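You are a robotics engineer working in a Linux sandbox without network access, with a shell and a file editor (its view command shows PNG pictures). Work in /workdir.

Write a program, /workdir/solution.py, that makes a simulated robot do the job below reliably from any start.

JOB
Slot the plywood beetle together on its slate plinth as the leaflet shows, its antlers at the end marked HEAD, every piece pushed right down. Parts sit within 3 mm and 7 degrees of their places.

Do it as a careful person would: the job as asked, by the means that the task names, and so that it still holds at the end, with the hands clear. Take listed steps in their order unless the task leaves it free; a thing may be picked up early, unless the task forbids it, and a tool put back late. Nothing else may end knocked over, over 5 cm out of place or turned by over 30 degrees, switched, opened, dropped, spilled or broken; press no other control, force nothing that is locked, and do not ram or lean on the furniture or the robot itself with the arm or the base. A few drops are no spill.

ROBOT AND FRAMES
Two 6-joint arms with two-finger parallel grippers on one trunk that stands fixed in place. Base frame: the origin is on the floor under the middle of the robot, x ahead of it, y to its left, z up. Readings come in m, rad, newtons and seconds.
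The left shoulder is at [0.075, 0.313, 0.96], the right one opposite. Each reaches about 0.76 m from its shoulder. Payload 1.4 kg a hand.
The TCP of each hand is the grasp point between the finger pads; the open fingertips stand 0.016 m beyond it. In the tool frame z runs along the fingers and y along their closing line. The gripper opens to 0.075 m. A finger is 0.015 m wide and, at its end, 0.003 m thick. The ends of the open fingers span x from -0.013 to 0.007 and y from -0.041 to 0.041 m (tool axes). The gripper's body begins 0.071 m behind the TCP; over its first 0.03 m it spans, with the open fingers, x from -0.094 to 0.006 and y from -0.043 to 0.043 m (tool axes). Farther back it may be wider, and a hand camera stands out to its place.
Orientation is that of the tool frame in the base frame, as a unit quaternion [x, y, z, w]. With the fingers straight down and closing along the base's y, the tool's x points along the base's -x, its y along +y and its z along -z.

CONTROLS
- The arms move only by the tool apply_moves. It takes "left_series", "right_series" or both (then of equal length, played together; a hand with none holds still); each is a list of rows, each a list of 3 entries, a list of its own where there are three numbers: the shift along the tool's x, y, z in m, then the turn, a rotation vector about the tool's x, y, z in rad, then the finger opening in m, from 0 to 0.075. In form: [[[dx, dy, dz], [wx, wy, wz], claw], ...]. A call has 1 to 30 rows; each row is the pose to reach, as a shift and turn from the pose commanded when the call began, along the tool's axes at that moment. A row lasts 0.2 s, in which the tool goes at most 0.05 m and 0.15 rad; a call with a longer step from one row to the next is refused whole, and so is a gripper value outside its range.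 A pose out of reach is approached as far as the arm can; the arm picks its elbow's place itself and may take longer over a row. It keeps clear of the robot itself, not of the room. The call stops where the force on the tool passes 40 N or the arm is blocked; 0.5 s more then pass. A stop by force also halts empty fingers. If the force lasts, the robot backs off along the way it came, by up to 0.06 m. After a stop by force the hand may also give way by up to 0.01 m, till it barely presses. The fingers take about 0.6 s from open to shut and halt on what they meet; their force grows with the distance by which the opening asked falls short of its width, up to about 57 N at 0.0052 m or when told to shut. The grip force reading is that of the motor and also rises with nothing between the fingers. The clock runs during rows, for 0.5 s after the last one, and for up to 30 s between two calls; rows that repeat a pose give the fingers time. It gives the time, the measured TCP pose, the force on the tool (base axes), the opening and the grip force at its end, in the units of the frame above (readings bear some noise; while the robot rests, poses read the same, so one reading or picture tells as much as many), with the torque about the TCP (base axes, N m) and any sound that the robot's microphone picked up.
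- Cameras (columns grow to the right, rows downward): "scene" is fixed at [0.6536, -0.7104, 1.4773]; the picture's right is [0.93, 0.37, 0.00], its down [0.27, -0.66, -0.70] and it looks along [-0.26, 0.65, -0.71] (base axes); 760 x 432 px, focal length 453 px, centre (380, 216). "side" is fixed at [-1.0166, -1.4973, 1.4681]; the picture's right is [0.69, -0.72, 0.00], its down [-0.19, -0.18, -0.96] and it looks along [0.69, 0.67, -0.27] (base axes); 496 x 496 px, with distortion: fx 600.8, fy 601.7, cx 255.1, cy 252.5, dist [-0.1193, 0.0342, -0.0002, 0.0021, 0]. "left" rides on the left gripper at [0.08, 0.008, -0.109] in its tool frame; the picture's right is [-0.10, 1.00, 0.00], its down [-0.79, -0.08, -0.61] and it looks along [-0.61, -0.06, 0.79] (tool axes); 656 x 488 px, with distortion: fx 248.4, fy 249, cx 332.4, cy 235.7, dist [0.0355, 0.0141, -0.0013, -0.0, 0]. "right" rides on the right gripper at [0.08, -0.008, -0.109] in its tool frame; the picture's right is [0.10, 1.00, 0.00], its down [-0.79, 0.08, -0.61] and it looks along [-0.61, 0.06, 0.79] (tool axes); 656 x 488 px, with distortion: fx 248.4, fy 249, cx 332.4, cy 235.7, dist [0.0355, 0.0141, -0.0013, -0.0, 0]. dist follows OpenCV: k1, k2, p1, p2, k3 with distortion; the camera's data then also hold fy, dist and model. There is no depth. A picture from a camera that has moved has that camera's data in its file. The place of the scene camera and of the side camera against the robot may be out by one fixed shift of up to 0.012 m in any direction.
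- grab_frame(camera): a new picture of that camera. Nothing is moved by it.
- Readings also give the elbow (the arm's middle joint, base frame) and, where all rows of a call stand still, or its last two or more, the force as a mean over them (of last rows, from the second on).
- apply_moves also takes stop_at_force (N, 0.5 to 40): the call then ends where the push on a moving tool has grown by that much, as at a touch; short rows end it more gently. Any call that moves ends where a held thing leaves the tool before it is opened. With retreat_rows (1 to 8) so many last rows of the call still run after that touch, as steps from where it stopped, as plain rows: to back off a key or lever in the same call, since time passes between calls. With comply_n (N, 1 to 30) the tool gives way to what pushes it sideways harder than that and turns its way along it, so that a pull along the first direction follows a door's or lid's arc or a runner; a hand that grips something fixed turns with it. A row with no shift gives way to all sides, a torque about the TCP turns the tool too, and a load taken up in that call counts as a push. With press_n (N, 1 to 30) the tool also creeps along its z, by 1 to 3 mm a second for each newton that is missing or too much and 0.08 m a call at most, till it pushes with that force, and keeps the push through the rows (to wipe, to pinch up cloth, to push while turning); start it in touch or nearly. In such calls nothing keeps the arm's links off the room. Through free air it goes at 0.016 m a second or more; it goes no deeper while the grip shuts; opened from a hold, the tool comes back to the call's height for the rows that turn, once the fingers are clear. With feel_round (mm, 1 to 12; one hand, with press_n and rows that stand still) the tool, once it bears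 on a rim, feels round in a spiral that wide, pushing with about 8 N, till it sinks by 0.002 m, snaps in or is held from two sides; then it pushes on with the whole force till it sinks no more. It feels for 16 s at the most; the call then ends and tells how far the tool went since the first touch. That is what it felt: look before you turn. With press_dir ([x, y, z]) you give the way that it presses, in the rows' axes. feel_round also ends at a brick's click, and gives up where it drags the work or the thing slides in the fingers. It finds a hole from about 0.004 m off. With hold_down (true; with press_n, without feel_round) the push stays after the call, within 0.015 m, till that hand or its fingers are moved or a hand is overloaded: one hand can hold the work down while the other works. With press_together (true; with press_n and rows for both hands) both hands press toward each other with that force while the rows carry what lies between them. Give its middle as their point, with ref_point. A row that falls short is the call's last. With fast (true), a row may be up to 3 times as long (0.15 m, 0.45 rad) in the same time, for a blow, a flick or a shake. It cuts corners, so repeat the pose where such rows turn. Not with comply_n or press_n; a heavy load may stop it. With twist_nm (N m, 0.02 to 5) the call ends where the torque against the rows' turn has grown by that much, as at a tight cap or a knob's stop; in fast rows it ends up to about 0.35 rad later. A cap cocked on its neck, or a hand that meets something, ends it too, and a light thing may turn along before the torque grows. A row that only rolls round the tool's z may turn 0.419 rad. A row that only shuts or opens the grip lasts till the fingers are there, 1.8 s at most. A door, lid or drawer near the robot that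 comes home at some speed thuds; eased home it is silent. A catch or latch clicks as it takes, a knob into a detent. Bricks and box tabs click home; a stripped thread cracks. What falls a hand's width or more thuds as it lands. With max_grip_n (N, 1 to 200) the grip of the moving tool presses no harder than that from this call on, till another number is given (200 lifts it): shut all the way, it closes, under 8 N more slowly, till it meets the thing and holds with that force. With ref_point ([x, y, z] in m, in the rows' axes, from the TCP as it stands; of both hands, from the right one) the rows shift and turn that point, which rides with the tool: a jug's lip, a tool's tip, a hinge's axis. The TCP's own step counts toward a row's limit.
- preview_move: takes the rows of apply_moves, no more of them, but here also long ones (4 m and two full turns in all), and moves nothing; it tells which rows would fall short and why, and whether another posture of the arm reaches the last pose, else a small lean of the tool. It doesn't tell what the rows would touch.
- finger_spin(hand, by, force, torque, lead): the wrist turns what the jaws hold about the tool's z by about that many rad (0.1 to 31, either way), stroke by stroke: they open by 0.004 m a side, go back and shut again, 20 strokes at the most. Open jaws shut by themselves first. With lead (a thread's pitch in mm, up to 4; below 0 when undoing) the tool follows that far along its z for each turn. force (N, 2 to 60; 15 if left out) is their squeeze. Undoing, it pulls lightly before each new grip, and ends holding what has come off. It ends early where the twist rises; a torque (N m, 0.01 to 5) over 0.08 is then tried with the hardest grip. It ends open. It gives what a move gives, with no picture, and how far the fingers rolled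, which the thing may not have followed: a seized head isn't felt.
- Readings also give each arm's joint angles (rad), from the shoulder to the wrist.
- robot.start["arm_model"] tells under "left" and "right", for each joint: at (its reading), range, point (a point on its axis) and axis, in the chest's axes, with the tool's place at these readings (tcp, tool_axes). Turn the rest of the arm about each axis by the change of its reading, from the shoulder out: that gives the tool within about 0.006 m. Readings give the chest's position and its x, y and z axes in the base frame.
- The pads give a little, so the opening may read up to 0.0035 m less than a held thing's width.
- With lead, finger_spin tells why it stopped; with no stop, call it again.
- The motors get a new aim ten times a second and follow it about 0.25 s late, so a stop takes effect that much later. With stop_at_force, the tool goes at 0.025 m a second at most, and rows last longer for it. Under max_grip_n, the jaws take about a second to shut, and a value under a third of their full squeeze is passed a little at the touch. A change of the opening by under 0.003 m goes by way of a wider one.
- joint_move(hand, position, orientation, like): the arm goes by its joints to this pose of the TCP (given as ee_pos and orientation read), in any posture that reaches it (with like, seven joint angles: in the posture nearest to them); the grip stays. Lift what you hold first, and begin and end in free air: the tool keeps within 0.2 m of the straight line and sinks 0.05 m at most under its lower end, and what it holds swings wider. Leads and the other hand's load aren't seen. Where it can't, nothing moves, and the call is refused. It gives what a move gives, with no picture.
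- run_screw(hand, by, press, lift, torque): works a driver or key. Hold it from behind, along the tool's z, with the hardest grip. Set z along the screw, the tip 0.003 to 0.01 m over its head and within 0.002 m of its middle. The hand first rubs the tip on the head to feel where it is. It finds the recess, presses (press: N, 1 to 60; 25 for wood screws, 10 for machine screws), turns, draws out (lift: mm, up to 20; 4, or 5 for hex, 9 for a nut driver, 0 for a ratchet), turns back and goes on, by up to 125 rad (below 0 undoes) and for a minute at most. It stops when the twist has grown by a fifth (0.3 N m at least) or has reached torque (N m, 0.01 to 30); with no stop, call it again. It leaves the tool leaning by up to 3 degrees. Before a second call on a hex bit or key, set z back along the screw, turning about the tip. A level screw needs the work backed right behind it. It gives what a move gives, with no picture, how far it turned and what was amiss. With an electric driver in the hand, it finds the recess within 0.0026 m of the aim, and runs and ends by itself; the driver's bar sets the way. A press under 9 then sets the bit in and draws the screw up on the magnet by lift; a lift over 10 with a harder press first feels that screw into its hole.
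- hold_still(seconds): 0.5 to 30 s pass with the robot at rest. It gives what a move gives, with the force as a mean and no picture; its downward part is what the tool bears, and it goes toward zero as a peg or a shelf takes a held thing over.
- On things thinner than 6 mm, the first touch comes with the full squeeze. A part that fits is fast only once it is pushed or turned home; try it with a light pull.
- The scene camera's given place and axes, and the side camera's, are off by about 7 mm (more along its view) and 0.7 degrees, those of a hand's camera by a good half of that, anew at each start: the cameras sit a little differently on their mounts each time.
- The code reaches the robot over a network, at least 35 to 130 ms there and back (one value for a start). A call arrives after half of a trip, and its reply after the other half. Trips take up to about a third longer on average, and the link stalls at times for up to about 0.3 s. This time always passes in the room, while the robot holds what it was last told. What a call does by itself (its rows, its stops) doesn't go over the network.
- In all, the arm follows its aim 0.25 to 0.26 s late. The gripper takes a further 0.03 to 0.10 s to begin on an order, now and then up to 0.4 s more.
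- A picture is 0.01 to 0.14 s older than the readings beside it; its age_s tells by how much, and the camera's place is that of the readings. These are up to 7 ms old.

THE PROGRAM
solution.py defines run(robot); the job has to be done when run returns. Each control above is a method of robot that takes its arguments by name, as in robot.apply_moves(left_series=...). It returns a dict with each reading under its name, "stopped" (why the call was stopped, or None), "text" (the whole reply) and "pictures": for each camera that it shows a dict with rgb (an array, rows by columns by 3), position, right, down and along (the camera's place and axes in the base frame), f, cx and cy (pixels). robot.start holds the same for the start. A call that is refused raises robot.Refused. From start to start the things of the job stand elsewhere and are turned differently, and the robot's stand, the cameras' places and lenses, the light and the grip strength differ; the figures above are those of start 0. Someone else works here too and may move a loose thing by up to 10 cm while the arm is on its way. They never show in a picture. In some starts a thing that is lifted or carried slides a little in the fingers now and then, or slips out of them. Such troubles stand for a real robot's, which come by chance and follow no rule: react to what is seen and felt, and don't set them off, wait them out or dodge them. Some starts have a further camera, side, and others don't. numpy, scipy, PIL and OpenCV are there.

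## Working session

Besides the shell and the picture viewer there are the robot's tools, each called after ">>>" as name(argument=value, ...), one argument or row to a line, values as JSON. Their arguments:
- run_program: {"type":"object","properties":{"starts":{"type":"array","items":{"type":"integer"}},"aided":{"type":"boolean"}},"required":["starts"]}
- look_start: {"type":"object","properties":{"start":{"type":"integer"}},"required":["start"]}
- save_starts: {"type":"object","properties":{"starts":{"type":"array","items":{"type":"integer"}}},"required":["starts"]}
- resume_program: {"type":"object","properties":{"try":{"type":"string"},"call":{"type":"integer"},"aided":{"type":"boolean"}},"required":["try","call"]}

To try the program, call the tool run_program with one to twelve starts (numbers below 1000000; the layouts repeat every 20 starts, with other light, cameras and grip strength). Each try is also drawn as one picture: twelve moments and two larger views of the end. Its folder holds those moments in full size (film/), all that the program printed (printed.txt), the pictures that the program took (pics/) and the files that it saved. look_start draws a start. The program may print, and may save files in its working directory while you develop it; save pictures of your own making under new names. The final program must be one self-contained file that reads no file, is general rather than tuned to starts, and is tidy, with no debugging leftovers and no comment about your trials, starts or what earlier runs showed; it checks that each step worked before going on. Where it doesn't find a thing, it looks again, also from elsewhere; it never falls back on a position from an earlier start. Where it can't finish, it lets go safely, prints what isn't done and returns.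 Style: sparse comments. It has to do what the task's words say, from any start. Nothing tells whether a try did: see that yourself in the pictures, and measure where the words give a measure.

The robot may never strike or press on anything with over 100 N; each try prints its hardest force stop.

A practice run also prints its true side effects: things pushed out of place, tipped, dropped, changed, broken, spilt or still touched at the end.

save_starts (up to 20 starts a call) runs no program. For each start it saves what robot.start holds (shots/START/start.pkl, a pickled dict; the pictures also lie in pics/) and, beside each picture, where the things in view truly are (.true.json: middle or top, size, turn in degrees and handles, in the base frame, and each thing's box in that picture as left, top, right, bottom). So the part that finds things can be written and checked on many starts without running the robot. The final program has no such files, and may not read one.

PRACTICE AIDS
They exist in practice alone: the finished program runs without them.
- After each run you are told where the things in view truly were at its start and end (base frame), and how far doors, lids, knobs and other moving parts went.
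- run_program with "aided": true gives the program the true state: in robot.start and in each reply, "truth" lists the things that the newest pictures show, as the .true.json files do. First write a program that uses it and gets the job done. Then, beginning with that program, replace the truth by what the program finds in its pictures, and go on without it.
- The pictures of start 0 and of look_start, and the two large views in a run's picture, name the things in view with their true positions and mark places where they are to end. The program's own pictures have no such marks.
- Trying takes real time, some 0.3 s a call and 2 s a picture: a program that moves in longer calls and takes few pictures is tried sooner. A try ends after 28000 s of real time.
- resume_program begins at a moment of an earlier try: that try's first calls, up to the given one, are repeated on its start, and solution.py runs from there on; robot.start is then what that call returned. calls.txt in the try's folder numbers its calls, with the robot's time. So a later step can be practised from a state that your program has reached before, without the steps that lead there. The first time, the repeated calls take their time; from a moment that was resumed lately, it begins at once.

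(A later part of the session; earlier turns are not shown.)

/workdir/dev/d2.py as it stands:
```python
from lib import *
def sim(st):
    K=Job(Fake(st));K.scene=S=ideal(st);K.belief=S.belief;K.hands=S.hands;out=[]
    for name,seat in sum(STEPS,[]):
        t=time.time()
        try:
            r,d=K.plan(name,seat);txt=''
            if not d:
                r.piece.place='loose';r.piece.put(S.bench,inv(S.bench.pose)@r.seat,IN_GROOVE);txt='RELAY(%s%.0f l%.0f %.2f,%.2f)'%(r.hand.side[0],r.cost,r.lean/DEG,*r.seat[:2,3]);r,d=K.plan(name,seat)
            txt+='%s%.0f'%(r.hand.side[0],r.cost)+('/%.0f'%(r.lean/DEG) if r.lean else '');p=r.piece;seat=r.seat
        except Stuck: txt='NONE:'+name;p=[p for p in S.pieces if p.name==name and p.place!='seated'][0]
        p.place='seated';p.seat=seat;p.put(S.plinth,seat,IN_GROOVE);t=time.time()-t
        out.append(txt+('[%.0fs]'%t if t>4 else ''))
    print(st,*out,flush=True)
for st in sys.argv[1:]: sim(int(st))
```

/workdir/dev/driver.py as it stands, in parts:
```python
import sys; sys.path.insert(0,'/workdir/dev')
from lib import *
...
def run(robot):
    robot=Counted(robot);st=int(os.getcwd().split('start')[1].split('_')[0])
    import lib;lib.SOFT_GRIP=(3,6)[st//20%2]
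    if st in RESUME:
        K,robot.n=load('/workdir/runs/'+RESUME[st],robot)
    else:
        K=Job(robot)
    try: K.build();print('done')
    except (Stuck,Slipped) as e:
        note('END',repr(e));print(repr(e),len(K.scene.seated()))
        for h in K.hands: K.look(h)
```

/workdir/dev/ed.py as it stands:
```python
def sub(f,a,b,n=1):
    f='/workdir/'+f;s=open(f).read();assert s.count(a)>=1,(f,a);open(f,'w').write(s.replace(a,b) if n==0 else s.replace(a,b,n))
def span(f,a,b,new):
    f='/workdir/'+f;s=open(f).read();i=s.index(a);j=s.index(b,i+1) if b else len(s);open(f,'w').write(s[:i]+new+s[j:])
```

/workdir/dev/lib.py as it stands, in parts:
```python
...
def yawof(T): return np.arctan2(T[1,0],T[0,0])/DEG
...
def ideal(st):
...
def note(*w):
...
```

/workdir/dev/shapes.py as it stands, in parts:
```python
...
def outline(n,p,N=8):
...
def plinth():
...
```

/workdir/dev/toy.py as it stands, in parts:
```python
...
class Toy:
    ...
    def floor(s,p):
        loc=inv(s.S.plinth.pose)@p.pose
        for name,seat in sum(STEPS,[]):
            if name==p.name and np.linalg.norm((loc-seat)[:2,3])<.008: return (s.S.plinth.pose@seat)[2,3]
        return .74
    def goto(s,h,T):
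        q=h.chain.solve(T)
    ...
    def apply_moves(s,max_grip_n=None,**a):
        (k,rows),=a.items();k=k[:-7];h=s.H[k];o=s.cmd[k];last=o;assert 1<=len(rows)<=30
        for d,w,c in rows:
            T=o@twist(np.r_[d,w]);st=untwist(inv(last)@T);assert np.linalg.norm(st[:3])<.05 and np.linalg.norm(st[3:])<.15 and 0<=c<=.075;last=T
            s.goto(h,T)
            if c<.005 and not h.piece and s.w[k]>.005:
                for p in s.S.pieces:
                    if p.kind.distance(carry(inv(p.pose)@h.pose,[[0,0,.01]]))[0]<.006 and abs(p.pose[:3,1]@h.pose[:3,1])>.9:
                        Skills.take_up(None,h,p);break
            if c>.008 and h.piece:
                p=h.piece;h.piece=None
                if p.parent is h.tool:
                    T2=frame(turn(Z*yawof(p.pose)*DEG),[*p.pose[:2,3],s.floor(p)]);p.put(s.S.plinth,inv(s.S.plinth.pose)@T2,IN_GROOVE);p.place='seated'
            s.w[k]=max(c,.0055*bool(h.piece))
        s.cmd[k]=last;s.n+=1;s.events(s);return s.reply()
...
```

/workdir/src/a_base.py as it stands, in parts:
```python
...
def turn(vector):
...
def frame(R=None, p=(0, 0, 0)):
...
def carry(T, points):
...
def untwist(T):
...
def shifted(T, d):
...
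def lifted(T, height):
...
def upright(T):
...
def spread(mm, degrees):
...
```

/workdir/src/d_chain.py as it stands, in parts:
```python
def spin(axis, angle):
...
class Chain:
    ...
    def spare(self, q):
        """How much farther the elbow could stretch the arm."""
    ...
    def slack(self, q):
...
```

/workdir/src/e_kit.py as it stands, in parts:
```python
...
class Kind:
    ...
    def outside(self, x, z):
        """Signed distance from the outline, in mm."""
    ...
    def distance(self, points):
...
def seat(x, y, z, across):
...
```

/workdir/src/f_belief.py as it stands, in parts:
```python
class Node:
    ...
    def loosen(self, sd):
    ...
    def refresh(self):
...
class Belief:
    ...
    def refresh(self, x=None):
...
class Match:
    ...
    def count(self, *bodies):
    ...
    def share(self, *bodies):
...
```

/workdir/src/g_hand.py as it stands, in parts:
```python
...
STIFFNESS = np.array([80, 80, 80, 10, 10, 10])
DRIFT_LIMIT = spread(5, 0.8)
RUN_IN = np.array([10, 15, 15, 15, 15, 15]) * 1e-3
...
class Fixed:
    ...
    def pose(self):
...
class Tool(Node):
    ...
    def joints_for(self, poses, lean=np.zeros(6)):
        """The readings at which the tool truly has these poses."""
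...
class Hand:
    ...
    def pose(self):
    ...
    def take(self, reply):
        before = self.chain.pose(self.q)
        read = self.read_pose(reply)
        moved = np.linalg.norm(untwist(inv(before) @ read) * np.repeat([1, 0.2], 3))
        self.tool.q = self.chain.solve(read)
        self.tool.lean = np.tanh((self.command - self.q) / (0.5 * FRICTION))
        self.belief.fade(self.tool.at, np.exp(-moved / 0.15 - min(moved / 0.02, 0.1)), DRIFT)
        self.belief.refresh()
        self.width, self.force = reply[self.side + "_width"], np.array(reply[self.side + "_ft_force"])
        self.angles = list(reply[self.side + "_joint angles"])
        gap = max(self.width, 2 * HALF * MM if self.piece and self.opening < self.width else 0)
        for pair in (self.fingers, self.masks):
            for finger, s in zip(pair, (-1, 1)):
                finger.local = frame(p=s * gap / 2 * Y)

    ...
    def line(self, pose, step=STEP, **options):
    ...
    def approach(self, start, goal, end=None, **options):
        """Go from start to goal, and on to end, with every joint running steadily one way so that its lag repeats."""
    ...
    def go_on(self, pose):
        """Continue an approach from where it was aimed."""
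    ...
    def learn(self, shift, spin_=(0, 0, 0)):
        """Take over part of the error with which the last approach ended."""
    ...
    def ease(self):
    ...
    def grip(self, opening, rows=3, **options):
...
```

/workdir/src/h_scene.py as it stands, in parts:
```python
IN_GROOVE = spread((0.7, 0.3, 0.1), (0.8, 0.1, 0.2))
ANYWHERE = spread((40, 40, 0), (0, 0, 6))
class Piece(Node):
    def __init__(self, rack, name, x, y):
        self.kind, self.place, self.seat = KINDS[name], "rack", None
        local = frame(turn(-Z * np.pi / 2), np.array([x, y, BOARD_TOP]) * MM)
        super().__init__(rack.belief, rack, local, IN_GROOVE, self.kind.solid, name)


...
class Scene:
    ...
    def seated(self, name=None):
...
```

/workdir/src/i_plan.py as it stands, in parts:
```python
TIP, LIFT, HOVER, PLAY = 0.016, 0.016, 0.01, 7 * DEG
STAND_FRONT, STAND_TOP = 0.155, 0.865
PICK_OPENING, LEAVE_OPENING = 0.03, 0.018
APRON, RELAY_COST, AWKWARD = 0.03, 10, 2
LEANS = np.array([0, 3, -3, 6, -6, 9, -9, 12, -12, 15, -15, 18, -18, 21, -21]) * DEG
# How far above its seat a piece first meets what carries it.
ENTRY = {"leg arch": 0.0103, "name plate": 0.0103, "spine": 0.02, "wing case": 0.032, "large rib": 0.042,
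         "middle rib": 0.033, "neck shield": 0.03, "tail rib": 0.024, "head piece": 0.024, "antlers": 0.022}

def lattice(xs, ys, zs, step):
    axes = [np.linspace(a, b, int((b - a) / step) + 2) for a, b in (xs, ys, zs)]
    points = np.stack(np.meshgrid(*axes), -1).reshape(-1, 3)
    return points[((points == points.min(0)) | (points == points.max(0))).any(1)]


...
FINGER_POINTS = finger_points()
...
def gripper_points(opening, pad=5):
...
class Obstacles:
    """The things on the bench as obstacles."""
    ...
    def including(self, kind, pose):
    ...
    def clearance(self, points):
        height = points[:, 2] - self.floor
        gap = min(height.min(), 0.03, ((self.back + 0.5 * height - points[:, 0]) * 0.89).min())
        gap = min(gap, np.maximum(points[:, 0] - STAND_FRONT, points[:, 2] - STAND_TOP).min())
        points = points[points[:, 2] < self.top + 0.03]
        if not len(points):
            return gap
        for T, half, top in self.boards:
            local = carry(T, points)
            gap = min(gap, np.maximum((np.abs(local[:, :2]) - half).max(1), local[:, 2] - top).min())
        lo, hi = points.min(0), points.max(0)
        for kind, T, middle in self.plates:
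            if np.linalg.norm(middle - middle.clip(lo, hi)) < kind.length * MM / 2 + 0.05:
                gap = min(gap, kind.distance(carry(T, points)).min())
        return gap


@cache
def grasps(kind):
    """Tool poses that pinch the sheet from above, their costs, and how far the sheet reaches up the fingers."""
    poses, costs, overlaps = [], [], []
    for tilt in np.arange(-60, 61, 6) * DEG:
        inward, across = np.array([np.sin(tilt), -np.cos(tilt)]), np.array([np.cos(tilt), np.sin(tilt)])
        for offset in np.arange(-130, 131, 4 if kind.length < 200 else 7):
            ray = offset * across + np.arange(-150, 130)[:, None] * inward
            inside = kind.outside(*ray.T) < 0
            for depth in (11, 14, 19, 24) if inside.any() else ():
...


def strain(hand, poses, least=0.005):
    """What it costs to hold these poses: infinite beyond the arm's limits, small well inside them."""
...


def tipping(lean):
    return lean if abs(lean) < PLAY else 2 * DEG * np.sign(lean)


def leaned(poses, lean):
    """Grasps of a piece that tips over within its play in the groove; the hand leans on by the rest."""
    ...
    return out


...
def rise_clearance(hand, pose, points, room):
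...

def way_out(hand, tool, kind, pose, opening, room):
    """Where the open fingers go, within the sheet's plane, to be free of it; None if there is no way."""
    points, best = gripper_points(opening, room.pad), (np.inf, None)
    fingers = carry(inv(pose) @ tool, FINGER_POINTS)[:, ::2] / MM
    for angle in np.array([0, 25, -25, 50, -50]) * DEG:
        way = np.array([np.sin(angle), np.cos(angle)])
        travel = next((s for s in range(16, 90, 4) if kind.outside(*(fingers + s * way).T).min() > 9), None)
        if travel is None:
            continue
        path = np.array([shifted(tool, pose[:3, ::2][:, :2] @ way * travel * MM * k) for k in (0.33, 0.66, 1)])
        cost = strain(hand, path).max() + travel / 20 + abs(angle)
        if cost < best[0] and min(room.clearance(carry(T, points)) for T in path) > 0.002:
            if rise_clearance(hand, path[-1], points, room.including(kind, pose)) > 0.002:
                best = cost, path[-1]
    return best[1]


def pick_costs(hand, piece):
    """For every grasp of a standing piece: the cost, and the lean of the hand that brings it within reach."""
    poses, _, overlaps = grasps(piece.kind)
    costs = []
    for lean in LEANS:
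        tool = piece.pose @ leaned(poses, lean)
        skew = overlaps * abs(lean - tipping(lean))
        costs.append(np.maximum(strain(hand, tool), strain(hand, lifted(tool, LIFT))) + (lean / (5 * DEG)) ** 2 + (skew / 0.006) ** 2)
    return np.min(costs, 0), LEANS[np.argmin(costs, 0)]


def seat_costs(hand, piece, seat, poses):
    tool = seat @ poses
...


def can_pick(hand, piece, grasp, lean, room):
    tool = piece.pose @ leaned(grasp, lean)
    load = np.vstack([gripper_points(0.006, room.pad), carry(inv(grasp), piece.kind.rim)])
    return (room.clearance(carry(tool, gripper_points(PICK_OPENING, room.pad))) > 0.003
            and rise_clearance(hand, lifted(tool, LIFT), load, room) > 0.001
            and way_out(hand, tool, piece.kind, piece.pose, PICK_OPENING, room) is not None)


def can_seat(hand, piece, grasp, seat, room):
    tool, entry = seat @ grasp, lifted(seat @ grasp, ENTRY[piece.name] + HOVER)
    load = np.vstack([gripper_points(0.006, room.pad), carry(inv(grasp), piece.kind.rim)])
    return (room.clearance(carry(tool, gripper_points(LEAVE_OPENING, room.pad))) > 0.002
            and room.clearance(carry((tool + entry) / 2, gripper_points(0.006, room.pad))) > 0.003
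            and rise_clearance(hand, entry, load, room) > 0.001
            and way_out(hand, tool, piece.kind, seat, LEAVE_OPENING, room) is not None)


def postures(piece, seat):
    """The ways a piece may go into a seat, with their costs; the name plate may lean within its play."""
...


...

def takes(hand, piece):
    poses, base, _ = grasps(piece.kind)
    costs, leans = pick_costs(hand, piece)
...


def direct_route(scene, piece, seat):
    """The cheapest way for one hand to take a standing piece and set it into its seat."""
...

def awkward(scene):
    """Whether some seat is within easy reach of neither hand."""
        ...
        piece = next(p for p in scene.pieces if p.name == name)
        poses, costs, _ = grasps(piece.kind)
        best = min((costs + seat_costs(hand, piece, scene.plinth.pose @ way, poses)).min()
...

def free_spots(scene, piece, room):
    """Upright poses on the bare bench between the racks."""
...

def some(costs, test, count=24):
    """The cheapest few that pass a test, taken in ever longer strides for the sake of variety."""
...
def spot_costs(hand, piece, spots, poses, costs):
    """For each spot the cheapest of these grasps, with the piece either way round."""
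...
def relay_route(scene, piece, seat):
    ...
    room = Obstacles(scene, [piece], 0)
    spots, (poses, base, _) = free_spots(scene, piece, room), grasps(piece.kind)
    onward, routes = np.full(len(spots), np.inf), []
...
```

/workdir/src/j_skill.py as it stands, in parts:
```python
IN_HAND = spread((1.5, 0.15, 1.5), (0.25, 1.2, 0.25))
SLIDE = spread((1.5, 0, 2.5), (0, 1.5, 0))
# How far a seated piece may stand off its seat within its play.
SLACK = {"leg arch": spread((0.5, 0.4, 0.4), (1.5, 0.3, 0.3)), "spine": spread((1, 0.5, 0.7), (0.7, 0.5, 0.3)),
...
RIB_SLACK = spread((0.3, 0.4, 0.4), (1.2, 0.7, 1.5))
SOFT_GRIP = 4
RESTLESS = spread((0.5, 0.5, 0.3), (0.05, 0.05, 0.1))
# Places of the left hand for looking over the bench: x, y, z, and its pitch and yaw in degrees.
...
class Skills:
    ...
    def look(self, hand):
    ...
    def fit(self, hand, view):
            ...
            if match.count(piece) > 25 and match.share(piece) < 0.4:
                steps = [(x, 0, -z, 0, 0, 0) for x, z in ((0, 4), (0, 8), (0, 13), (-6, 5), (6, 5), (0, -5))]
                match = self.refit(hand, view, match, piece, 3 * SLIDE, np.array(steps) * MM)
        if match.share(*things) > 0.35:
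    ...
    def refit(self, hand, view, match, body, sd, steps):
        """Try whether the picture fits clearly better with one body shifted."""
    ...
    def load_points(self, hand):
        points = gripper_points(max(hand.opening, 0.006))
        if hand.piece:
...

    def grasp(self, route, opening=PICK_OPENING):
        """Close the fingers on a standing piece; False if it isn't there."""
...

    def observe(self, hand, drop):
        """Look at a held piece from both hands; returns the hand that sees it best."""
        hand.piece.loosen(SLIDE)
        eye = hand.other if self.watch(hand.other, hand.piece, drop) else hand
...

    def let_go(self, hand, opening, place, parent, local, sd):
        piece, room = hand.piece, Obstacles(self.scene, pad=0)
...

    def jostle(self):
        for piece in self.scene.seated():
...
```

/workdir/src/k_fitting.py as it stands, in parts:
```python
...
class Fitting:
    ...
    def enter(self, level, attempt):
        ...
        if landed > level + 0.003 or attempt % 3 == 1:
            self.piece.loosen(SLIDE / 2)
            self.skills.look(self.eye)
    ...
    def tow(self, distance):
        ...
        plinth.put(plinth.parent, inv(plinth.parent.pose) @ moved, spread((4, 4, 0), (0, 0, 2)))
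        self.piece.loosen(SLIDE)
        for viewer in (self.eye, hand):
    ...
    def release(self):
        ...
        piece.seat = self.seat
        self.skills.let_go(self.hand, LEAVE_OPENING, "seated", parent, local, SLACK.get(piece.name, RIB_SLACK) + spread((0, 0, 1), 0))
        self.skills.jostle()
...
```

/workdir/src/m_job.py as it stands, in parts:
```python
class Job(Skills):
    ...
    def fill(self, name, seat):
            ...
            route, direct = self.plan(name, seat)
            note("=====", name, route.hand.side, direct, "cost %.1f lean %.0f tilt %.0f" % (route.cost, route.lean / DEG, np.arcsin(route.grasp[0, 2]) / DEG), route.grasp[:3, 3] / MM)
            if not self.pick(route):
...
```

```bash
cd /workdir; cp -r src /tmp/src_022; cat > /tmp/e.py <<'E'
import sys; sys.path.insert(0,'/workdir/dev')
from ed import *
P='src/i_plan.py'
span(P,'TIP, LIFT','# How far above','''TIP, LIFT, HOVER, PLAY = 0.016, 0.016, 0.01, 7 * DEG
STAND_FRONT, STAND_TOP = 0.155, 0.865
RELAY_COST, AWKWARD = 10, 2
LEANS = np.array([0, 3, -3, 6, -6, 9, -9]) * DEG
''')
sub(P,'''def lattice(''','''# A way to hold a piece: its width between the pads, the openings to come and to leave with,
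# how well the pads fix it, and how it may slide.
Pinch = namedtuple("Pinch", "width wide narrow fixed slide")
FLAT = Pinch(0.006, 0.03, 0.018, spread((1.5, 0.15, 1.5), (0.25, 1.2, 0.25)), spread((1.5, 0, 2.5), (0, 1.5, 0)))
# Holds by the edges leave the hand free to lean, as the far grooves need: the width, the room to
# open, and the middle of the fingertips with their slant in the sheet's plane.
EDGEWISE = {"spine": (21.4, 3.1, [(-14, 39, 0), (14, 44, 0)]), "large rib": (47.4, 3.1, [(0, 36.5, 0)]),
            "antlers": (15.6, 9, [(28.6, 45, 26.6), (-28.6, 45, -26.6)])}


def edgewise(grasp):
    return np.abs(grasp[..., 1, 1]) < 0.5


def pinch_of(piece, grasp):
    if not edgewise(grasp):
        return FLAT
    width, room = np.array(EDGEWISE[piece.name][:2]) * MM
    return Pinch(width, width + room, width + room, spread((1, 1.5, 1.5), (2, 1, 1.2)), spread((0.3, 1.5, 2.5), (1.5, 0.3, 0.3)))


def lattice(''')
span(P,'@cache\ndef grasps','def strain','''@cache
def grasps(name):
    """Tool poses that pinch a standing piece from above, in its frame, and their costs."""
    kind, poses, costs = KINDS[name], [], []
    for tilt in np.arange(-60, 61, 6) * DEG:
        inward, across = np.array([np.sin(tilt), -np.cos(tilt)]), np.array([np.cos(tilt), np.sin(tilt)])
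        for offset in np.arange(-130, 131, 4 if kind.length < 200 else 7):
            ray = offset * across + np.arange(-150, 130)[:, None] * inward
            inside = kind.outside(*ray.T) < 0
            for depth in (11, 14, 19, 24) if inside.any() else ():
                tip = ray[inside.argmax()] + depth * inward
                pad = tip + np.outer([-5, 0, 5] * 3, across) - np.outer(np.repeat([1, 5, 8], 3), inward)
                if (kind.outside(*pad.T) > -0.5).any():
                    continue
                for side in (-1, 1):
                    y, z = side * Y, np.insert(inward, 1, 0)
                    poses.append(frame(np.array([np.cross(y, z), y, z]).T, np.insert(tip, 1, 0) * MM - TIP * z))
                    costs.append((tilt / (25 * DEG)) ** 2 + (pad[4, 0] / 30) ** 2 + (24 - depth) / 8)
    for x, z, tilt in EDGEWISE[name][2] if name in EDGEWISE else ():
        for side in (-1, 1):
            for lean in np.arange(-42, 19, 3) * DEG:
                tips = frame(p=np.array([x, 0, z]) * MM) @ spin(1, np.pi - tilt * DEG) @ spin(2, side * np.pi / 2)
                poses.append(tips @ frame(p=-0.006 * Z) @ spin(1, -lean) @ frame(p=(0.002, 0, 0.006 - TIP)))
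                costs.append(7 + (lean / (25 * DEG)) ** 2)
    return np.array(poses), np.array(costs)


''')
span(P,'def tipping','def leaned','''def tipping(lean):
    return np.clip(lean, -PLAY, PLAY)


''')
span(P,'def way_out','def seat_costs','''def way_out(hand, tool, kind, pose, opening, room):
    """Where the open fingers go, within the sheet's plane, to be free of it; None if there is no way."""
    points, grasp, best = gripper_points(opening, room.pad), inv(pose) @ tool, (np.inf, None)
    fingers = carry(grasp, points[:2 * len(FINGER_POINTS)])[:, ::2] / MM
    for angle in [np.arctan2(*-grasp[::2, 2])] if edgewise(grasp) else np.array([0, 25, -25, 50, -50]) * DEG:
        way = np.array([np.sin(angle), np.cos(angle)])
        travel = next((s for s in range(16, 90, 4) if kind.outside(*(fingers + s * way).T).min() > 9), None)
        if travel is None:
            continue
        path = np.array([shifted(tool, pose[:3, ::2][:, :2] @ way * travel * MM * k) for k in (0.33, 0.66, 1)])
        cost = strain(hand, path).max() + travel / 20 + abs(angle)
        if cost < best[0] and min(room.clearance(carry(T, points)) for T in path) > 0.002:
            if rise_clearance(hand, path[-1], points, room.including(kind, pose)) > 0.002:
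                best = cost, path[-1]
    return best[1]


def takes(hand, piece):
    """The grasps of a standing piece, each with its cost and the lean of the hand that brings it within reach."""
    (poses, base), costs = grasps(piece.name), []
    for lean in LEANS:
        tool = piece.pose @ leaned(poses, lean)
        cost = np.maximum(strain(hand, tool), strain(hand, lifted(tool, LIFT))) + (lean / (4.5 * DEG)) ** 2
        costs.append(np.where(edgewise(poses) & (lean != 0), np.inf, cost))
    return poses, base + np.min(costs, 0), LEANS[np.argmin(costs, 0)]


''')
span(P,'def can_pick','def postures','''def can_pick(hand, piece, grasp, lean, room):
    tool, pinch = piece.pose @ leaned(grasp, lean), pinch_of(piece, grasp)
    load = np.vstack([gripper_points(pinch.width, room.pad), carry(inv(grasp), piece.kind.rim)])
    return (room.clearance(carry(tool, gripper_points(pinch.wide, room.pad))) > 0.003
            and rise_clearance(hand, lifted(tool, LIFT), load, room) > 0.001
            and way_out(hand, tool, piece.kind, piece.pose, pinch.wide, room) is not None)


def can_seat(hand, piece, grasp, seat, room):
    tool, entry, pinch = seat @ grasp, lifted(seat @ grasp, ENTRY[piece.name] + HOVER), pinch_of(piece, grasp)
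    closed = gripper_points(pinch.width, room.pad)
    return (room.clearance(carry(tool, gripper_points(pinch.narrow, room.pad))) > 0.002
            and room.clearance(carry((tool + entry) / 2, closed)) > 0.003
            and rise_clearance(hand, entry, np.vstack([closed, carry(inv(grasp), piece.kind.rim)]), room) > 0.001
            and way_out(hand, tool, piece.kind, seat, pinch.narrow, room) is not None)


''')
span(P,'def takes(hand, piece):\n    poses, base, _','def direct_route','')
sub(P,'poses, costs, _ = grasps(piece.kind)','poses, costs = grasps(name)')
span(P,'def free_spots','def some(','''def ground(scene, points):
    """The height of whatever lies flat under these points; nan where the bench may end."""
    corners = np.vstack([carry(rack.pose, rack.solid.corners) for rack in scene.racks])
    known = ((points > corners.min(0) - (0.012, 0, 0)) & (points < corners.max(0)))[..., :2].all(-1)
    height = np.zeros(known.shape)
    for slab, grooves in zip(scene.slabs, [grooves for _, grooves in RACKS] + [[]]):
        local = carry(inv(slab.pose), points)[..., :2] / MM
        height[(np.abs(local) < np.array(slab.size) / 2).all(-1)] = slab.top
        for _, x, y, length in grooves:
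            height[(np.abs(local - (x, y)) < (9.7, length / 2)).all(-1)] = np.nan
    return np.where(known, scene.bench.pose[2, 3] + height * MM, np.nan)


def free_spots(scene, piece, room):
    """Upright poses with level ground all round the piece's foot: between the racks, or between their rails."""
    right, left = sorted(rack.pose[1, 3] for rack in scene.racks)
    front = min(rack.pose[0, 3] - rack.size[0] * MM / 2 for rack in scene.racks)
    spots = [frame(turn(Z * yaw), (x, y, room.floor)) for x in np.arange(front, front + 0.2, 0.02)
             for y in np.arange(right + 0.1, left - 0.1, 0.02) for yaw in np.arange(12) * np.pi / 12]
    for rack, (_, grooves) in zip(scene.racks, RACKS):
        lanes = {(a[1] + b[1]) / 2 for a, b in zip(grooves, grooves[1:]) if a[2] == b[2]}
        spots += [rack.pose @ frame(turn(Z * np.pi / 2), (x * MM, y, 0)) for x in sorted(lanes) for y in np.arange(-0.1, 0.1, 0.01)]
    half = np.abs(piece.kind.outline[piece.kind.outline[:, 1] < 12, 0]).max() + 8
    foot = lattice((-half, half), (-14, 14), (0, 0), 7) * MM
    spots = np.array(spots)
    heights = ground(scene, np.array([carry(spot, foot) for spot in spots]))
    spots[:, 2, 3] = heights[:, 0]
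    spots = spots[np.ptp(heights, axis=1) < 0.001]
    around = piece.kind.rim[::3] * (1, 4, 1)
    return np.array([spot for spot in spots if room.from_pieces(carry(spot, around)) > 0.01]).reshape(-1, 4, 4)


''')
sub(P,'''        lo, hi = points.min(0), points.max(0)
        for kind''','''        return min(gap, self.from_pieces(points))

    def from_pieces(self, points):
        lo, hi, gap = points.min(0), points.max(0), 0.03
        for kind''')
sub(P,'(poses, base, _) = free_spots(scene, piece, room), grasps(piece.kind)','(poses, base) = free_spots(scene, piece, room), grasps(piece.name)')
sub('src/g_hand.py','DRIFT_LIMIT = spread(5, 0.8)','DRIFT_LIMIT = spread(8, 0.8)')
sub('src/g_hand.py','2 * HALF * MM if self.piece','self.piece.pinch.width if self.piece')
sub('src/h_scene.py','self.kind, self.place, self.seat = KINDS[name], "rack", None','self.kind, self.place, self.seat, self.pinch = KINDS[name], "rack", None, None')
J='src/j_skill.py'
span(J,'IN_HAND =','# How far a seated','')
sub(J,'SOFT_GRIP = 4\n','')
sub(J,'''                steps = [(x, 0, -z, 0, 0, 0) for x, z in ((0, 4), (0, 8), (0, 13), (-6, 5), (6, 5), (0, -5))]
                match = self.refit(hand, view, match, piece, 3 * SLIDE, np.array(steps) * MM)''','''                steps = np.array([(s, s, z, 0, 0, 0) for s, z in ((0, -1.6), (0, -3.2), (0, -5.2), (-4, -2), (4, -2), (0, 2))])
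                match = self.refit(hand, view, match, piece, 3 * piece.pinch.slide, steps * piece.pinch.slide)''')
sub(J,'points = gripper_points(max(hand.opening, 0.006))','points = gripper_points(hand.piece.pinch.width if hand.piece else hand.opening)')
span(J,'    def grasp(self','    def observe','''    def grasp(self, route):
        """Close the fingers on a standing piece; False if it isn't there."""
        piece, hand, pinch = route.piece, route.hand, pinch_of(route.piece, route.grasp)
        grasp = lambda: piece.pose @ leaned(route.grasp, route.lean)
        away = way_out(hand, grasp(), piece.kind, piece.pose, pinch.wide, Obstacles(self.scene, [piece], 0))
        above = 0.03 * Z if away is None else (away - grasp())[:3, 3]
        out = lambda part: shifted(grasp(), part * above)
        self.travel(hand, out(1), opening=pinch.wide)
        match = self.look(hand)
        if match.count(piece) > 25 and match.share(piece) < 0.2:
            return False
        for attempt in range(3):
            if pinch is FLAT:
                miss = self.land(hand, out(0.5 if attempt else 1), out(0))
            else:
                self.line_up(hand, out, 1 - 0.006 / np.linalg.norm(above))
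                hand.go_on(out(0))
                miss = (hand.pose - grasp())[:3, 3]
                note("in", miss / MM, hand.force)
            if np.abs(miss).max() < (0.0025 if pinch is FLAT else 0.004):
                break
        hand.grip(0, 6)
        note("width", hand.width)
        if not -0.004 < hand.width - pinch.width < 0.005:
            hand.grip(pinch.wide)
            hand.line(out(1), 0.008)
            return False
        piece.off[3] += tipping(route.lean)
        self.belief.refresh()
        self.take_up(hand, piece, route.grasp)
        return True

    def land(self, hand, start, goal):
        hand.approach(start, goal)
        miss = (hand.pose - goal)[:3, 3]
        note("grasp miss", miss / MM, hand.drift / MM)
        hand.learn(miss)
        return miss

    def line_up(self, hand, out, gate):
        """Stop just short of the narrow gaps that the fingers are to enter, until they stand right before them."""
        for attempt in range(5):
            miss = self.land(hand, out(gate + 0.4), out(gate))
            if np.abs(miss @ hand.pose[:3, 1]) < 0.001 and np.abs(miss).max() < 0.002:
                break
            if attempt == 1:
                self.look(hand)

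    def pick(self, route):
        if not self.grasp(route):
            return False
        route.hand.line(lifted(route.hand.pose, LIFT + 0.003), 0.006)
        return True

    def take_up(self, hand, piece, grasp):
        """From now on the piece rides with the hand, squarely between the pads."""
        held, pads = inv(hand.pose) @ piece.pose, frame(p=Z * TIP / 2)
        held = pads @ frame(turn(np.cross(held[:3, :3] @ grasp[:3, 1], Y))) @ inv(pads) @ held
        held[1, 3] -= (held @ grasp @ pads)[1, 3]
        piece.place, piece.pinch, hand.piece = "held", pinch_of(piece, grasp), piece
        piece.put(hand.tool, held, piece.pinch.fixed)

''')
sub(J,'hand.piece.loosen(SLIDE)','hand.piece.loosen(hand.piece.pinch.slide)')
span(J,'    def let_go','    def jostle','''    def let_go(self, hand, place, parent, local, sd):
        piece, room = hand.piece, Obstacles(self.scene, pad=0)
        hand.grip(piece.pinch.narrow, 3)
        piece.place, hand.piece = place, None
        piece.put(parent, local, sd)
        away = way_out(hand, hand.pose, piece.kind, piece.pose, hand.opening, room)
        hand.line(lifted(hand.pose, 0.03) if away is None else away, 0.008, rest=1)

    def set_down(self, hand, spot):
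        """Stand the held piece on level ground."""
        piece, bench = hand.piece, self.scene.bench
        floor = lambda: ground(self.scene, spot[None, :3, 3])[0]
        goal = lambda z: lifted(spot, z + floor() - spot[2, 3]) @ inv(piece.pose) @ hand.pose
        self.travel(hand, goal(0.03))
        self.observe(hand, 0.03)
        for _ in range(3):
            if np.linalg.norm(self.land(hand, goal(0.028), goal(0.014))) < 0.002:
                break
        for depth in (0.003, 0.006, 0.009):
            hand.go_on(goal(-depth))
            note("set down", untwist(inv(spot) @ piece.pose) / MM, hand.force)
            if piece.pose[2, 3] < floor() + 0.001:
                break
        hand.ease()
        place = lifted(upright(piece.pose), floor() - piece.pose[2, 3])
        self.let_go(hand, "loose", bench, inv(bench.pose) @ place, spread((1.5, 1.5, 0.3), (0.3, 0.2, 1.5)))
        self.look(hand.other)

''')
F='src/k_fitting.py'
sub(F,'self.piece.loosen(SLIDE / 2)','self.piece.loosen(self.piece.pinch.slide / 2)',0)
sub(F,'self.piece.loosen(SLIDE)','self.piece.loosen(self.piece.pinch.slide)',0)
sub(F,'self.hand, LEAVE_OPENING, "seated"','self.hand, "seated"')
sub('src/m_job.py','np.arcsin(route.grasp[0, 2]) / DEG), route.grasp[:3, 3] / MM)','np.arcsin(route.grasp[0, 2]) / DEG), route.grasp[:3, 3] / MM, "EDGE %.0f" % (np.arcsin(route.grasp[1, 2]) / DEG) if edgewise(route.grasp) else "")')
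sub('dev/driver.py',"    import lib;lib.SOFT_GRIP=(3,6)[st//20%2]\n","")
sub('dev/toy.py','''                    if p.kind.distance(carry(inv(p.pose)@h.pose,[[0,0,.01]]))[0]<.006 and abs(p.pose[:3,1]@h.pose[:3,1])>.9:
                        Skills.take_up(None,h,p);break''','''                    if p.kind.distance(carry(inv(p.pose)@h.pose,[[0,0,.01]]))[0]<.006:
                        G=grasps(p.name)[0];Skills.take_up(None,h,p,G[np.abs(G-inv(p.pose)@h.pose)[:,:3].__mul__([1,1,1,30]).sum((1,2)).argmin()]);break''')
sub('dev/toy.py','.0055*bool(h.piece)','h.piece.pinch.width-.0005 if h.piece else 0')
sub('dev/toy.py','        return .74\n','        z=ground(s.S,p.pose[None,:3,3])[0]\n        return z if z==z else .746\n')
sub('dev/d2.py',"txt='RELAY(%s%.0f l%.0f %.2f,%.2f)'%(r.hand.side[0],r.cost,r.lean/DEG,*r.seat[:2,3])","txt='RELAY(%s%.0f l%.0f%s %.2f,%.2f,%.3f)'%(r.hand.side[0],r.cost,r.lean/DEG,E(r),*r.seat[:3,3])")
sub('dev/d2.py',"if r.lean else '');","if r.lean else '')+E(r);")
sub('dev/d2.py',"def sim(st):","E=lambda r:'E%.0f'%(np.arcsin(r.grasp[1,2])/DEG) if edgewise(r.grasp) else ''\ndef sim(st):")
sub('dev/d2.py',"p.put(S.plinth,seat,IN_GROOVE);t=","p.put(S.plinth,seat,IN_GROOVE)\n        if len(S.seated())==1 and awkward(S): S.plinth.put(S.bench,shifted(S.plinth.local,-.036*X),ANYWHERE*0);txt+=' TOW'\n        t=")
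E
python /tmp/e.py; cd dev; cat > q1.py <<'E'
from lib import *
for n in EDGEWISE:
    G,c=grasps(n);e=edgewise(G)
    for T in G[e][[0,14,20,21]]: print(n,T[:3,0],T[:3,1],T[:3,2],carry(T,[0,0,TIP])/MM)
E
python q1.py; (python d2.py 0 12 7 16 & python d2.py 1 19 8 17; wait)
```

```text
spine [-0.   -0.74  0.67] [-1.  0. -0.] [ 0.   -0.67 -0.74] [-14.    -5.5   41.88]
spine [-0. -1. -0.] [-1.  0. -0.] [ 0.  0. -1.] [-14.  -2.  39.]
spine [-0.   -0.95 -0.31] [-1.  0. -0.] [ 0.    0.31 -0.95] [-14.    -0.05  38.68]
spine [-0.    0.74  0.67] [1. 0. 0.] [ 0.    0.67 -0.74] [-14.     5.5   41.88]
large rib [-0.   -0.74  0.67] [-1.  0. -0.] [ 0.   -0.67 -0.74] [-0.   -5.5  39.38]
large rib [-0. -1. -0.] [-1.  0. -0.] [ 0.  0. -1.] [-0.  -2.  36.5]
large rib [-0.   -0.95 -0.31] [-1.  0. -0.] [ 0.    0.31 -0.95] [ 0.   -0.05 36.18]
large rib [-0.    0.74  0.67] [1. 0. 0.] [ 0.    0.67 -0.74] [-0.    5.5  39.38]
antlers [-0.3  -0.74  0.6 ] [-0.89  0.   -0.45] [ 0.33 -0.67 -0.66] [27.31 -5.5  47.57]
antlers [-0. -1. -0.] [-0.89  0.   -0.45] [ 0.45  0.   -0.89] [28.6 -2.  45. ]
antlers [ 0.14 -0.95 -0.28] [-0.89  0.   -0.45] [ 0.43  0.31 -0.85] [28.75 -0.05 44.71]
antlers [-0.3   0.74  0.6 ] [0.89 0.   0.45] [ 0.33  0.67 -0.66] [27.31  5.5  47.57]
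0 l4/3 TOW l10/9 r1/3 NONE:spine l1 l3/6 NONE:large rib l2 l0 l3/3 l1 NONE:antlers l3 r2 r2/3 r6
12 l2 TOW l5/3 r2/3 NONE:spine l1 l3/6 NONE:large rib l1 l2 l3/6 l3 NONE:antlers l1 r3 r6/6 r6
1 r1 TOW r1 r2/3 NONE:spine l2 l3/6 NONE:large rib l3 l1 l7/6 l1 NONE:antlers RELAY(l16 l0 0.46,0.22,0.746)l6[16s] r6 r2 NONE:name plate[4s]
19 l5/3 TOW l14/9 r1/3 NONE:spine l1 l3/6 NONE:large rib l1 l0 l3/3 l1 NONE:antlers l3 r3 r2/3 r6
7 l2 TOW r2 r1 r4/6 l0 l0 l3/6 l0 l0 l0 l1 l5/6 l1 r8 r3 RELAY(r13 l0 0.38,-0.05,0.740)l9[18s]
8 r1 r1 r1 r3/6 l2 l3 l9/6 l2 r4/3 l1 RELAY(l11 l0 0.38,-0.05,0.740)r1 l4/6 l1 r2 r3 r9[10s]
16 r1 TOW r1 r1 r2/6 l2 l1 l4/6 r2 l1 l4 l1 RELAY(l15 l6 0.38,0.03,0.740)r3 RELAY(l10 l0 0.38,0.03,0.740)r0 r1 r1 r6[4s]
17 r1 TOW r2 r1 r2/6 l0 l0 l4/6 l1 l0 l1 l1 l8/9 l3 r2 r2 r6
```

```bash
cd /workdir/dev; cat > q1.py <<'E'
from lib import *
S=ideal(0)
for p in S.pieces:
    if p.pose[0,3]<.64: p.place='lost' if p.name in('leg arch','large rib') else p.place;continue
for p in S.pieces:
    if p.pose[0,3]<.64: continue
    h=S.hands[int(p.pose[1,3]<0)];G,c,l=takes(h,p);room=Obstacles(S,[p],0)
    for i in np.flatnonzero(edgewise(G)):
        T=p.pose@G[i];q=h.tool.joints_for(T);pi=pinch_of(p,G[i])
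        if h.chain.spare(q)>0.002 and h.chain.slack(q)>0: print(p.name,'%.0f'%(np.arcsin(G[i][1,2])/DEG),c[i],q,'%.3f'%h.chain.spare(q),'%.3f'%room.clearance(carry(T,gripper_points(pi.wide,0))),way_out(h,T,p.kind,p.pose,pi.wide,room) is not None,can_pick(h,p,G[i],0,room))
E
python q1.py
```

```text
(no output)
```

```bash
cd /workdir/dev; sed -i 's/if h.chain.spare(q)>0.002 and h.chain.slack(q)>0: print/if i%2==0 and p.name=="large rib": print/' q1.py; python q1.py
```

```text
large rib -42 inf [-0.07  0.01  0.    2.3  -0.04 -0.05] 0.000 -0.069 False False
large rib -36 inf [-0.07 -0.02  0.    2.22 -0.04 -0.05] 0.000 -0.049 False False
large rib -30 inf [-0.07 -0.05  0.    2.14 -0.03 -0.06] 0.000 -0.037 False False
large rib -24 inf [-0.07 -0.07  0.    2.05 -0.03 -0.06] 0.000 -0.026 False False
large rib -18 inf [-0.07 -0.09  0.    1.97 -0.02 -0.07] 0.000 -0.017 False False
large rib -12 inf [-0.07 -0.11  0.    1.88 -0.02 -0.07] 0.000 -0.007 False False
large rib -6 inf [-0.08 -0.13  0.    1.79 -0.01 -0.08] 0.000 0.004 False False
large rib 0 inf [-0.08 -0.14  0.    1.7  -0.   -0.08] 0.000 0.016 False False
large rib 6 inf [-0.08 -0.15  0.    1.6   0.01 -0.08] 0.000 0.025 False False
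large rib 12 inf [-0.08 -0.16  0.    1.5   0.02 -0.08] 0.000 0.024 False False
large rib 18 inf [-0.09 -0.16  0.    1.4   0.03 -0.08] 0.000 0.024 False False
large rib 39 inf [-0.11 -0.7   1.44  0.13  0.07  3.06] 0.129 0.024 False False
large rib 33 inf [-0.11 -0.7   1.33  0.34  0.06  3.05] 0.110 0.024 False False
large rib 27 inf [-0.1  -0.67  1.19  0.56  0.05  3.05] 0.089 0.024 False False
large rib 21 inf [-0.1  -0.61  1.02  0.78  0.04  3.05] 0.065 0.024 False False
large rib 15 inf [-0.1  -0.53  0.8   1.02  0.03  3.05] 0.041 0.025 False False
large rib 9 inf [-0.09 -0.39  0.48  1.3   0.01  3.05] 0.015 0.025 False False
large rib 3 inf [-0.09 -0.16  0.    1.66  0.    3.05] 0.000 0.020 False False
large rib -3 inf [-0.09 -0.16  0.    1.77 -0.    3.05] 0.000 0.006 False False
large rib -9 inf [-0.09 -0.16  0.    1.87 -0.01  3.06] 0.000 -0.008 False False
large rib -15 inf [-0.08 -0.15  0.    1.97 -0.02  3.06] 0.000 -0.021 False False
```

```bash
cd /workdir/dev; sed -i 's/for lean in np.arange(-42, 19, 3) \* DEG:/for lean in np.arange(-12, 46, 3) * DEG:/' ../src/i_plan.py; sed -i 's/if i%2==0 and p.name=="large rib": print/if h.chain.spare(q)>0.002 and h.chain.slack(q)>0: print/' q1.py; python q1.py;  (python d2.py 0 12  & python d2.py 1 19; wait)
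```

```text
spine 24 inf [ 0.06 -0.27  0.21  1.19 -0.02  0.06] 0.003 0.025 False False
spine 27 9.04658100673797 [ 0.06 -0.4   0.5   0.98 -0.03  0.06] 0.016 0.025 True True
spine 30 8.44 [ 0.06 -0.48  0.67  0.84 -0.03  0.05] 0.029 0.025 True True
spine 33 8.7424 [ 0.06 -0.54  0.81  0.71 -0.04  0.05] 0.042 0.025 True True
spine 36 9.073599999999999 [ 0.07 -0.59  0.93  0.58 -0.04  0.05] 0.055 0.024 True True
spine 39 9.433599999999998 [ 0.07 -0.63  1.03  0.47 -0.04  0.05] 0.067 0.024 True True
spine 42 9.8224 [ 0.07 -0.66  1.12  0.36 -0.05  0.05] 0.079 0.024 True True
spine 45 10.24 [ 0.07 -0.69  1.2   0.25 -0.05  0.05] 0.091 0.024 True True
spine 24 inf [ 0.01 -0.28  0.22  1.19 -0.    0.01] 0.003 0.030 False False
spine 27 9.00532616187237 [ 0.01 -0.42  0.5   0.99 -0.01  0.01] 0.016 0.030 True True
spine 30 8.44 [ 0.01 -0.5   0.68  0.84 -0.01  0.01] 0.029 0.030 True True
spine 33 8.7424 [ 0.01 -0.56  0.82  0.71 -0.01  0.01] 0.042 0.030 True True
spine 36 9.073599999999999 [ 0.01 -0.6   0.93  0.59 -0.01  0.01] 0.055 0.029 True True
spine 39 9.433599999999998 [ 0.01 -0.64  1.03  0.48 -0.01  0.01] 0.068 0.022 True True
spine 42 9.8224 [ 0.01 -0.68  1.13  0.36 -0.01  0.01] 0.080 0.015 True True
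spine 45 10.24 [ 0.01 -0.7   1.21  0.25 -0.01  0.01] 0.091 0.008 True True
large rib 27 11.17471726425458 [-0.09 -0.35  0.4   1.03  0.04 -0.08] 0.010 0.023 True True
large rib 30 8.44 [-0.09 -0.44  0.6   0.87  0.05 -0.08] 0.023 0.022 True True
large rib 33 8.7424 [-0.09 -0.51  0.75  0.73  0.05 -0.08] 0.036 0.022 True True
large rib 36 9.073599999999999 [-0.09 -0.56  0.88  0.6   0.06 -0.08] 0.049 0.022 True True
large rib 39 9.433599999999998 [-0.1  -0.6   0.98  0.49  0.06 -0.07] 0.061 0.017 True True
large rib 42 9.8224 [-0.1  -0.63  1.08  0.37  0.07 -0.07] 0.073 0.012 True True
large rib 45 10.24 [-0.1  -0.66  1.16  0.26  0.07 -0.07] 0.085 0.006 True True
antlers 30 11.135751548852548 [ 0.22 -0.33  0.41  0.99 -0.51 -0.03] 0.011 0.024 False False
antlers 33 8.7424 [ 0.22 -0.42  0.61  0.82 -0.51 -0.06] 0.024 0.024 True True
antlers 36 9.073599999999999 [ 0.22 -0.48  0.76  0.67 -0.51 -0.09] 0.037 0.022 True True
antlers 39 9.433599999999998 [ 0.22 -0.53  0.89  0.54 -0.5  -0.12] 0.050 0.017 True True
antlers 42 9.8224 [ 0.22 -0.57  0.99  0.41 -0.49 -0.15] 0.063 0.013 True True
antlers 45 10.24 [ 0.22 -0.6   1.09  0.29 -0.48 -0.17] 0.075 0.007 True True
antlers 24 inf [ 0.03 -0.26  0.27  1.07  0.41  0.23] 0.005 0.025 False False
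antlers 27 8.545154199180978 [ 0.03 -0.39  0.53  0.88  0.4   0.25] 0.018 0.025 True True
antlers 30 8.44 [ 0.03 -0.46  0.69  0.73  0.38  0.28] 0.031 0.024 True True
antlers 33 8.7424 [ 0.04 -0.52  0.83  0.6   0.36  0.3 ] 0.044 0.024 True True
antlers 36 9.073599999999999 [ 0.04 -0.56  0.94  0.48  0.35  0.32] 0.056 0.022 True True
antlers 39 9.433599999999998 [ 0.04 -0.6   1.04  0.36  0.33  0.34] 0.068 0.017 True True
antlers 42 9.8224 [ 0.05 -0.63  1.13  0.25  0.3   0.36] 0.080 0.013 True True
antlers 45 10.24 [ 0.05 -0.65  1.2   0.14  0.28  0.38] 0.091 0.007 True True
0 l4/3 TOW l10/9 r1/3 RELAY(r19 l0E30 0.47,-0.29,0.746)r1 l1 l3/6 l8E30 l2 l0 l3/3 l1 l9E33 l3 r2 r2/3 r6
12 l2 TOW l5/3 r2/3 r9E39 l1 l3/6 l9E36 l1 l2 l3/6 l3 l8E30 l1 r3 r6/6 r6
1 r1 TOW r1 r2/3 RELAY(r19 l0E30 0.47,-0.34,0.746)r0 l2 l3/6 l9E33 l3 l1 l7/6 l1 l9E36 RELAY(l16 l0 0.46,0.22,0.746)l6[21s] r6 r2 NONE:name plate[5s]
19 l5/3 TOW l14/9 r1/3 NONE:spine l1 l3/6 l8E30 l1 l0 l3/3 l1 l9E33 l3 r3 r2/3 r6
```

```bash
cd /workdir/dev; cat > q2.py <<'E'
from lib import *
for tow in (0,.036,.045,.055,.07):
    S=ideal(1);S.plinth.put(S.bench,shifted(S.plinth.local,-tow*X),ANYWHERE*0)
    for name,seat in sum(STEPS,[])[:-1]:
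        p=[p for p in S.pieces if p.name==name and p.place!='seated'][0];p.place='seated';p.seat=seat;p.put(S.plinth,seat,IN_GROOVE)
    name,seat=STEPS[-1][0];p=[p for p in S.pieces if p.name==name][0];G,base=grasps(name);room=Obstacles(S,[p],0)
    for h in S.hands:
        out=[]
        for extra,way in postures(p,seat):
            c=extra+base+seat_costs(h,p,S.plinth.pose@way,G)
            f=some(c,lambda i:can_seat(h,p,G[i],S.plinth.pose@way,room),1)
            if f: out.append('%d:%.1f t%.0f'%(extra,c[f[0]],np.arcsin(G[f[0]][0,2])/DEG))
        print(tow,h.side,out)
E
python q2.py; cat > q3.py <<'E'
from lib import *
S=ideal(19);S.plinth.put(S.bench,shifted(S.plinth.local,-.036*X),ANYWHERE*0)
for name,seat in sum(STEPS,[])[:3]:
    p=[p for p in S.pieces if p.name==name and p.place!='seated'][0];p.place='seated';p.seat=seat;p.put(S.plinth,seat,IN_GROOVE)
name,seat=STEPS[1][0];p=[p for p in S.pieces if p.name==name][0];G,base=grasps(name);room=Obstacles(S,[p],0)
sp=free_spots(S,p,room);print(sp[:,:3,3])
for h in S.hands:
    c=base+seat_costs(h,p,S.plinth.pose@seat,G);f=some(c,lambda i:can_seat(h,p,G[i],S.plinth.pose@seat,room),8);print(h.side,c[f],[np.arcsin(G[i][0,2])/DEG for i in f])
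    if f: print(spot_costs(h,p,sp,G[f],c[f])[0])
E
python q3.py
```

```text
0 left []
0 right []
0.036 left ['0:4.2 t-30', '3:7.0 t-36', '0:4.2 t30', '3:7.0 t36']
0.036 right []
0.045 left ['0:3.2 t-30', '3:5.7 t-36', '0:3.2 t30', '3:5.7 t36']
0.045 right []
0.055 left ['0:3.2 t-30', '3:5.2 t-30', '0:3.2 t30', '3:5.2 t30']
0.055 right []
0.07 left ['0:3.2 t-30', '3:4.9 t-24', '0:3.2 t30', '3:4.9 t24']
0.07 right []
[[ 0.51 -0.06  0.74]
 [ 0.53 -0.12  0.74]
 [ 0.53 -0.1   0.74]
 [ 0.53 -0.1   0.74]
 [ 0.53 -0.1   0.74]
 [ 0.53 -0.08  0.74]
 [ 0.53 -0.08  0.74]
 [ 0.53 -0.08  0.74]
 [ 0.53 -0.06  0.74]
 [ 0.53 -0.06  0.74]
 [ 0.53 -0.06  0.74]
 [ 0.53 -0.04  0.74]
 [ 0.55 -0.12  0.74]
 [ 0.55 -0.1   0.74]
 [ 0.55 -0.1   0.74]
 [ 0.55 -0.1   0.74]
 [ 0.55 -0.08  0.74]
 [ 0.55 -0.08  0.74]
 [ 0.55 -0.08  0.74]
 [ 0.55 -0.06  0.74]
 [ 0.55 -0.06  0.74]
 [ 0.55 -0.06  0.74]
 [ 0.55 -0.04  0.74]
 [ 0.55 -0.02  0.74]
 [ 0.57 -0.06  0.74]
 [ 0.57 -0.04  0.74]
 [ 0.47 -0.29  0.75]
 [ 0.47 -0.28  0.75]
 [ 0.47 -0.27  0.75]
 [ 0.54 -0.29  0.75]
 [ 0.54 -0.28  0.75]
 [ 0.54 -0.27  0.75]
 [ 0.63  0.3   0.75]]
left [0.3  0.4  0.64 0.79 1.06 1.24 1.59 1.72] [np.float64(-6.0), np.float64(-12.0), np.float64(-18.0), np.float64(-6.0), np.float64(-24.0), np.float64(-24.0), np.float64(-6.0), np.float64(-12.0)]
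[inf inf inf inf inf inf inf inf inf inf inf inf inf inf inf inf inf inf inf inf inf inf inf inf inf inf inf inf inf inf inf inf inf]
right [1.21 1.63 2.19 2.55 2.89 3.13 3.49 3.94] [np.float64(-24.0), np.float64(-29.999999999999996), np.float64(-29.999999999999996), np.float64(-24.0), np.float64(-18.0), np.float64(-24.0), np.float64(-24.0), np.float64(-36.0)]
[1.21 1.21 1.21 1.21 1.21 1.21 1.21 1.21 1.21 1.21 1.21 1.21 1.21 1.21 1.21 1.21 1.21 1.21 1.21 1.21 1.21 1.21 1.21 1.21 1.21 1.21 1.21 1.21 1.21 1.21 1.21 1.21  inf]
```

```bash
cd /workdir/dev; cat >> q3.py <<'E'
h=S.hands[1];_,costs,leans=takes(h,p);fit=some(costs,lambda i:can_pick(h,p,G[i],leans[i],room));print(costs[fit])
total,(flips,picks)=spot_costs(h,p,sp,G[fit],costs[fit])
there=copy(p)
for k in np.argsort(total)[:14]:
    spot=sp[k]@spin(2,flips[k]*np.pi);there.pose=spot;print(spot[:3,3],yawof(spot),total[k],can_seat(h,p,G[fit[picks[k]]],spot,room),direct_route(S,there,seat) is not None)
E
python q3.py | tail -15
```

```text
[8.44 8.74 9.06 9.43]
[ 0.53 -0.12  0.74] 0.0 8.44 True False
[ 0.53 -0.1   0.74] 0.0 8.44 True False
[ 0.53 -0.1   0.74] 14.999999999999998 8.44 True False
[ 0.53 -0.1   0.74] -15.000000000000021 8.44 True False
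[ 0.53 -0.08  0.74] 14.999999999999998 8.44 True False
[ 0.53 -0.08  0.74] 0.0 8.44 True False
[ 0.53 -0.08  0.74] -15.000000000000021 8.44 True False
[ 0.53 -0.06  0.74] 0.0 8.44 True False
[ 0.55 -0.1   0.74] -15.000000000000021 8.44 True False
[ 0.53 -0.06  0.74] 14.999999999999998 8.44 True False
[ 0.55 -0.1   0.74] 0.0 8.44 True False
[ 0.55 -0.12  0.74] 0.0 8.44 True False
[ 0.54 -0.28  0.75] -90.00000000000001 8.44 True True
[ 0.55 -0.06  0.74] 0.0 8.44 True False
```

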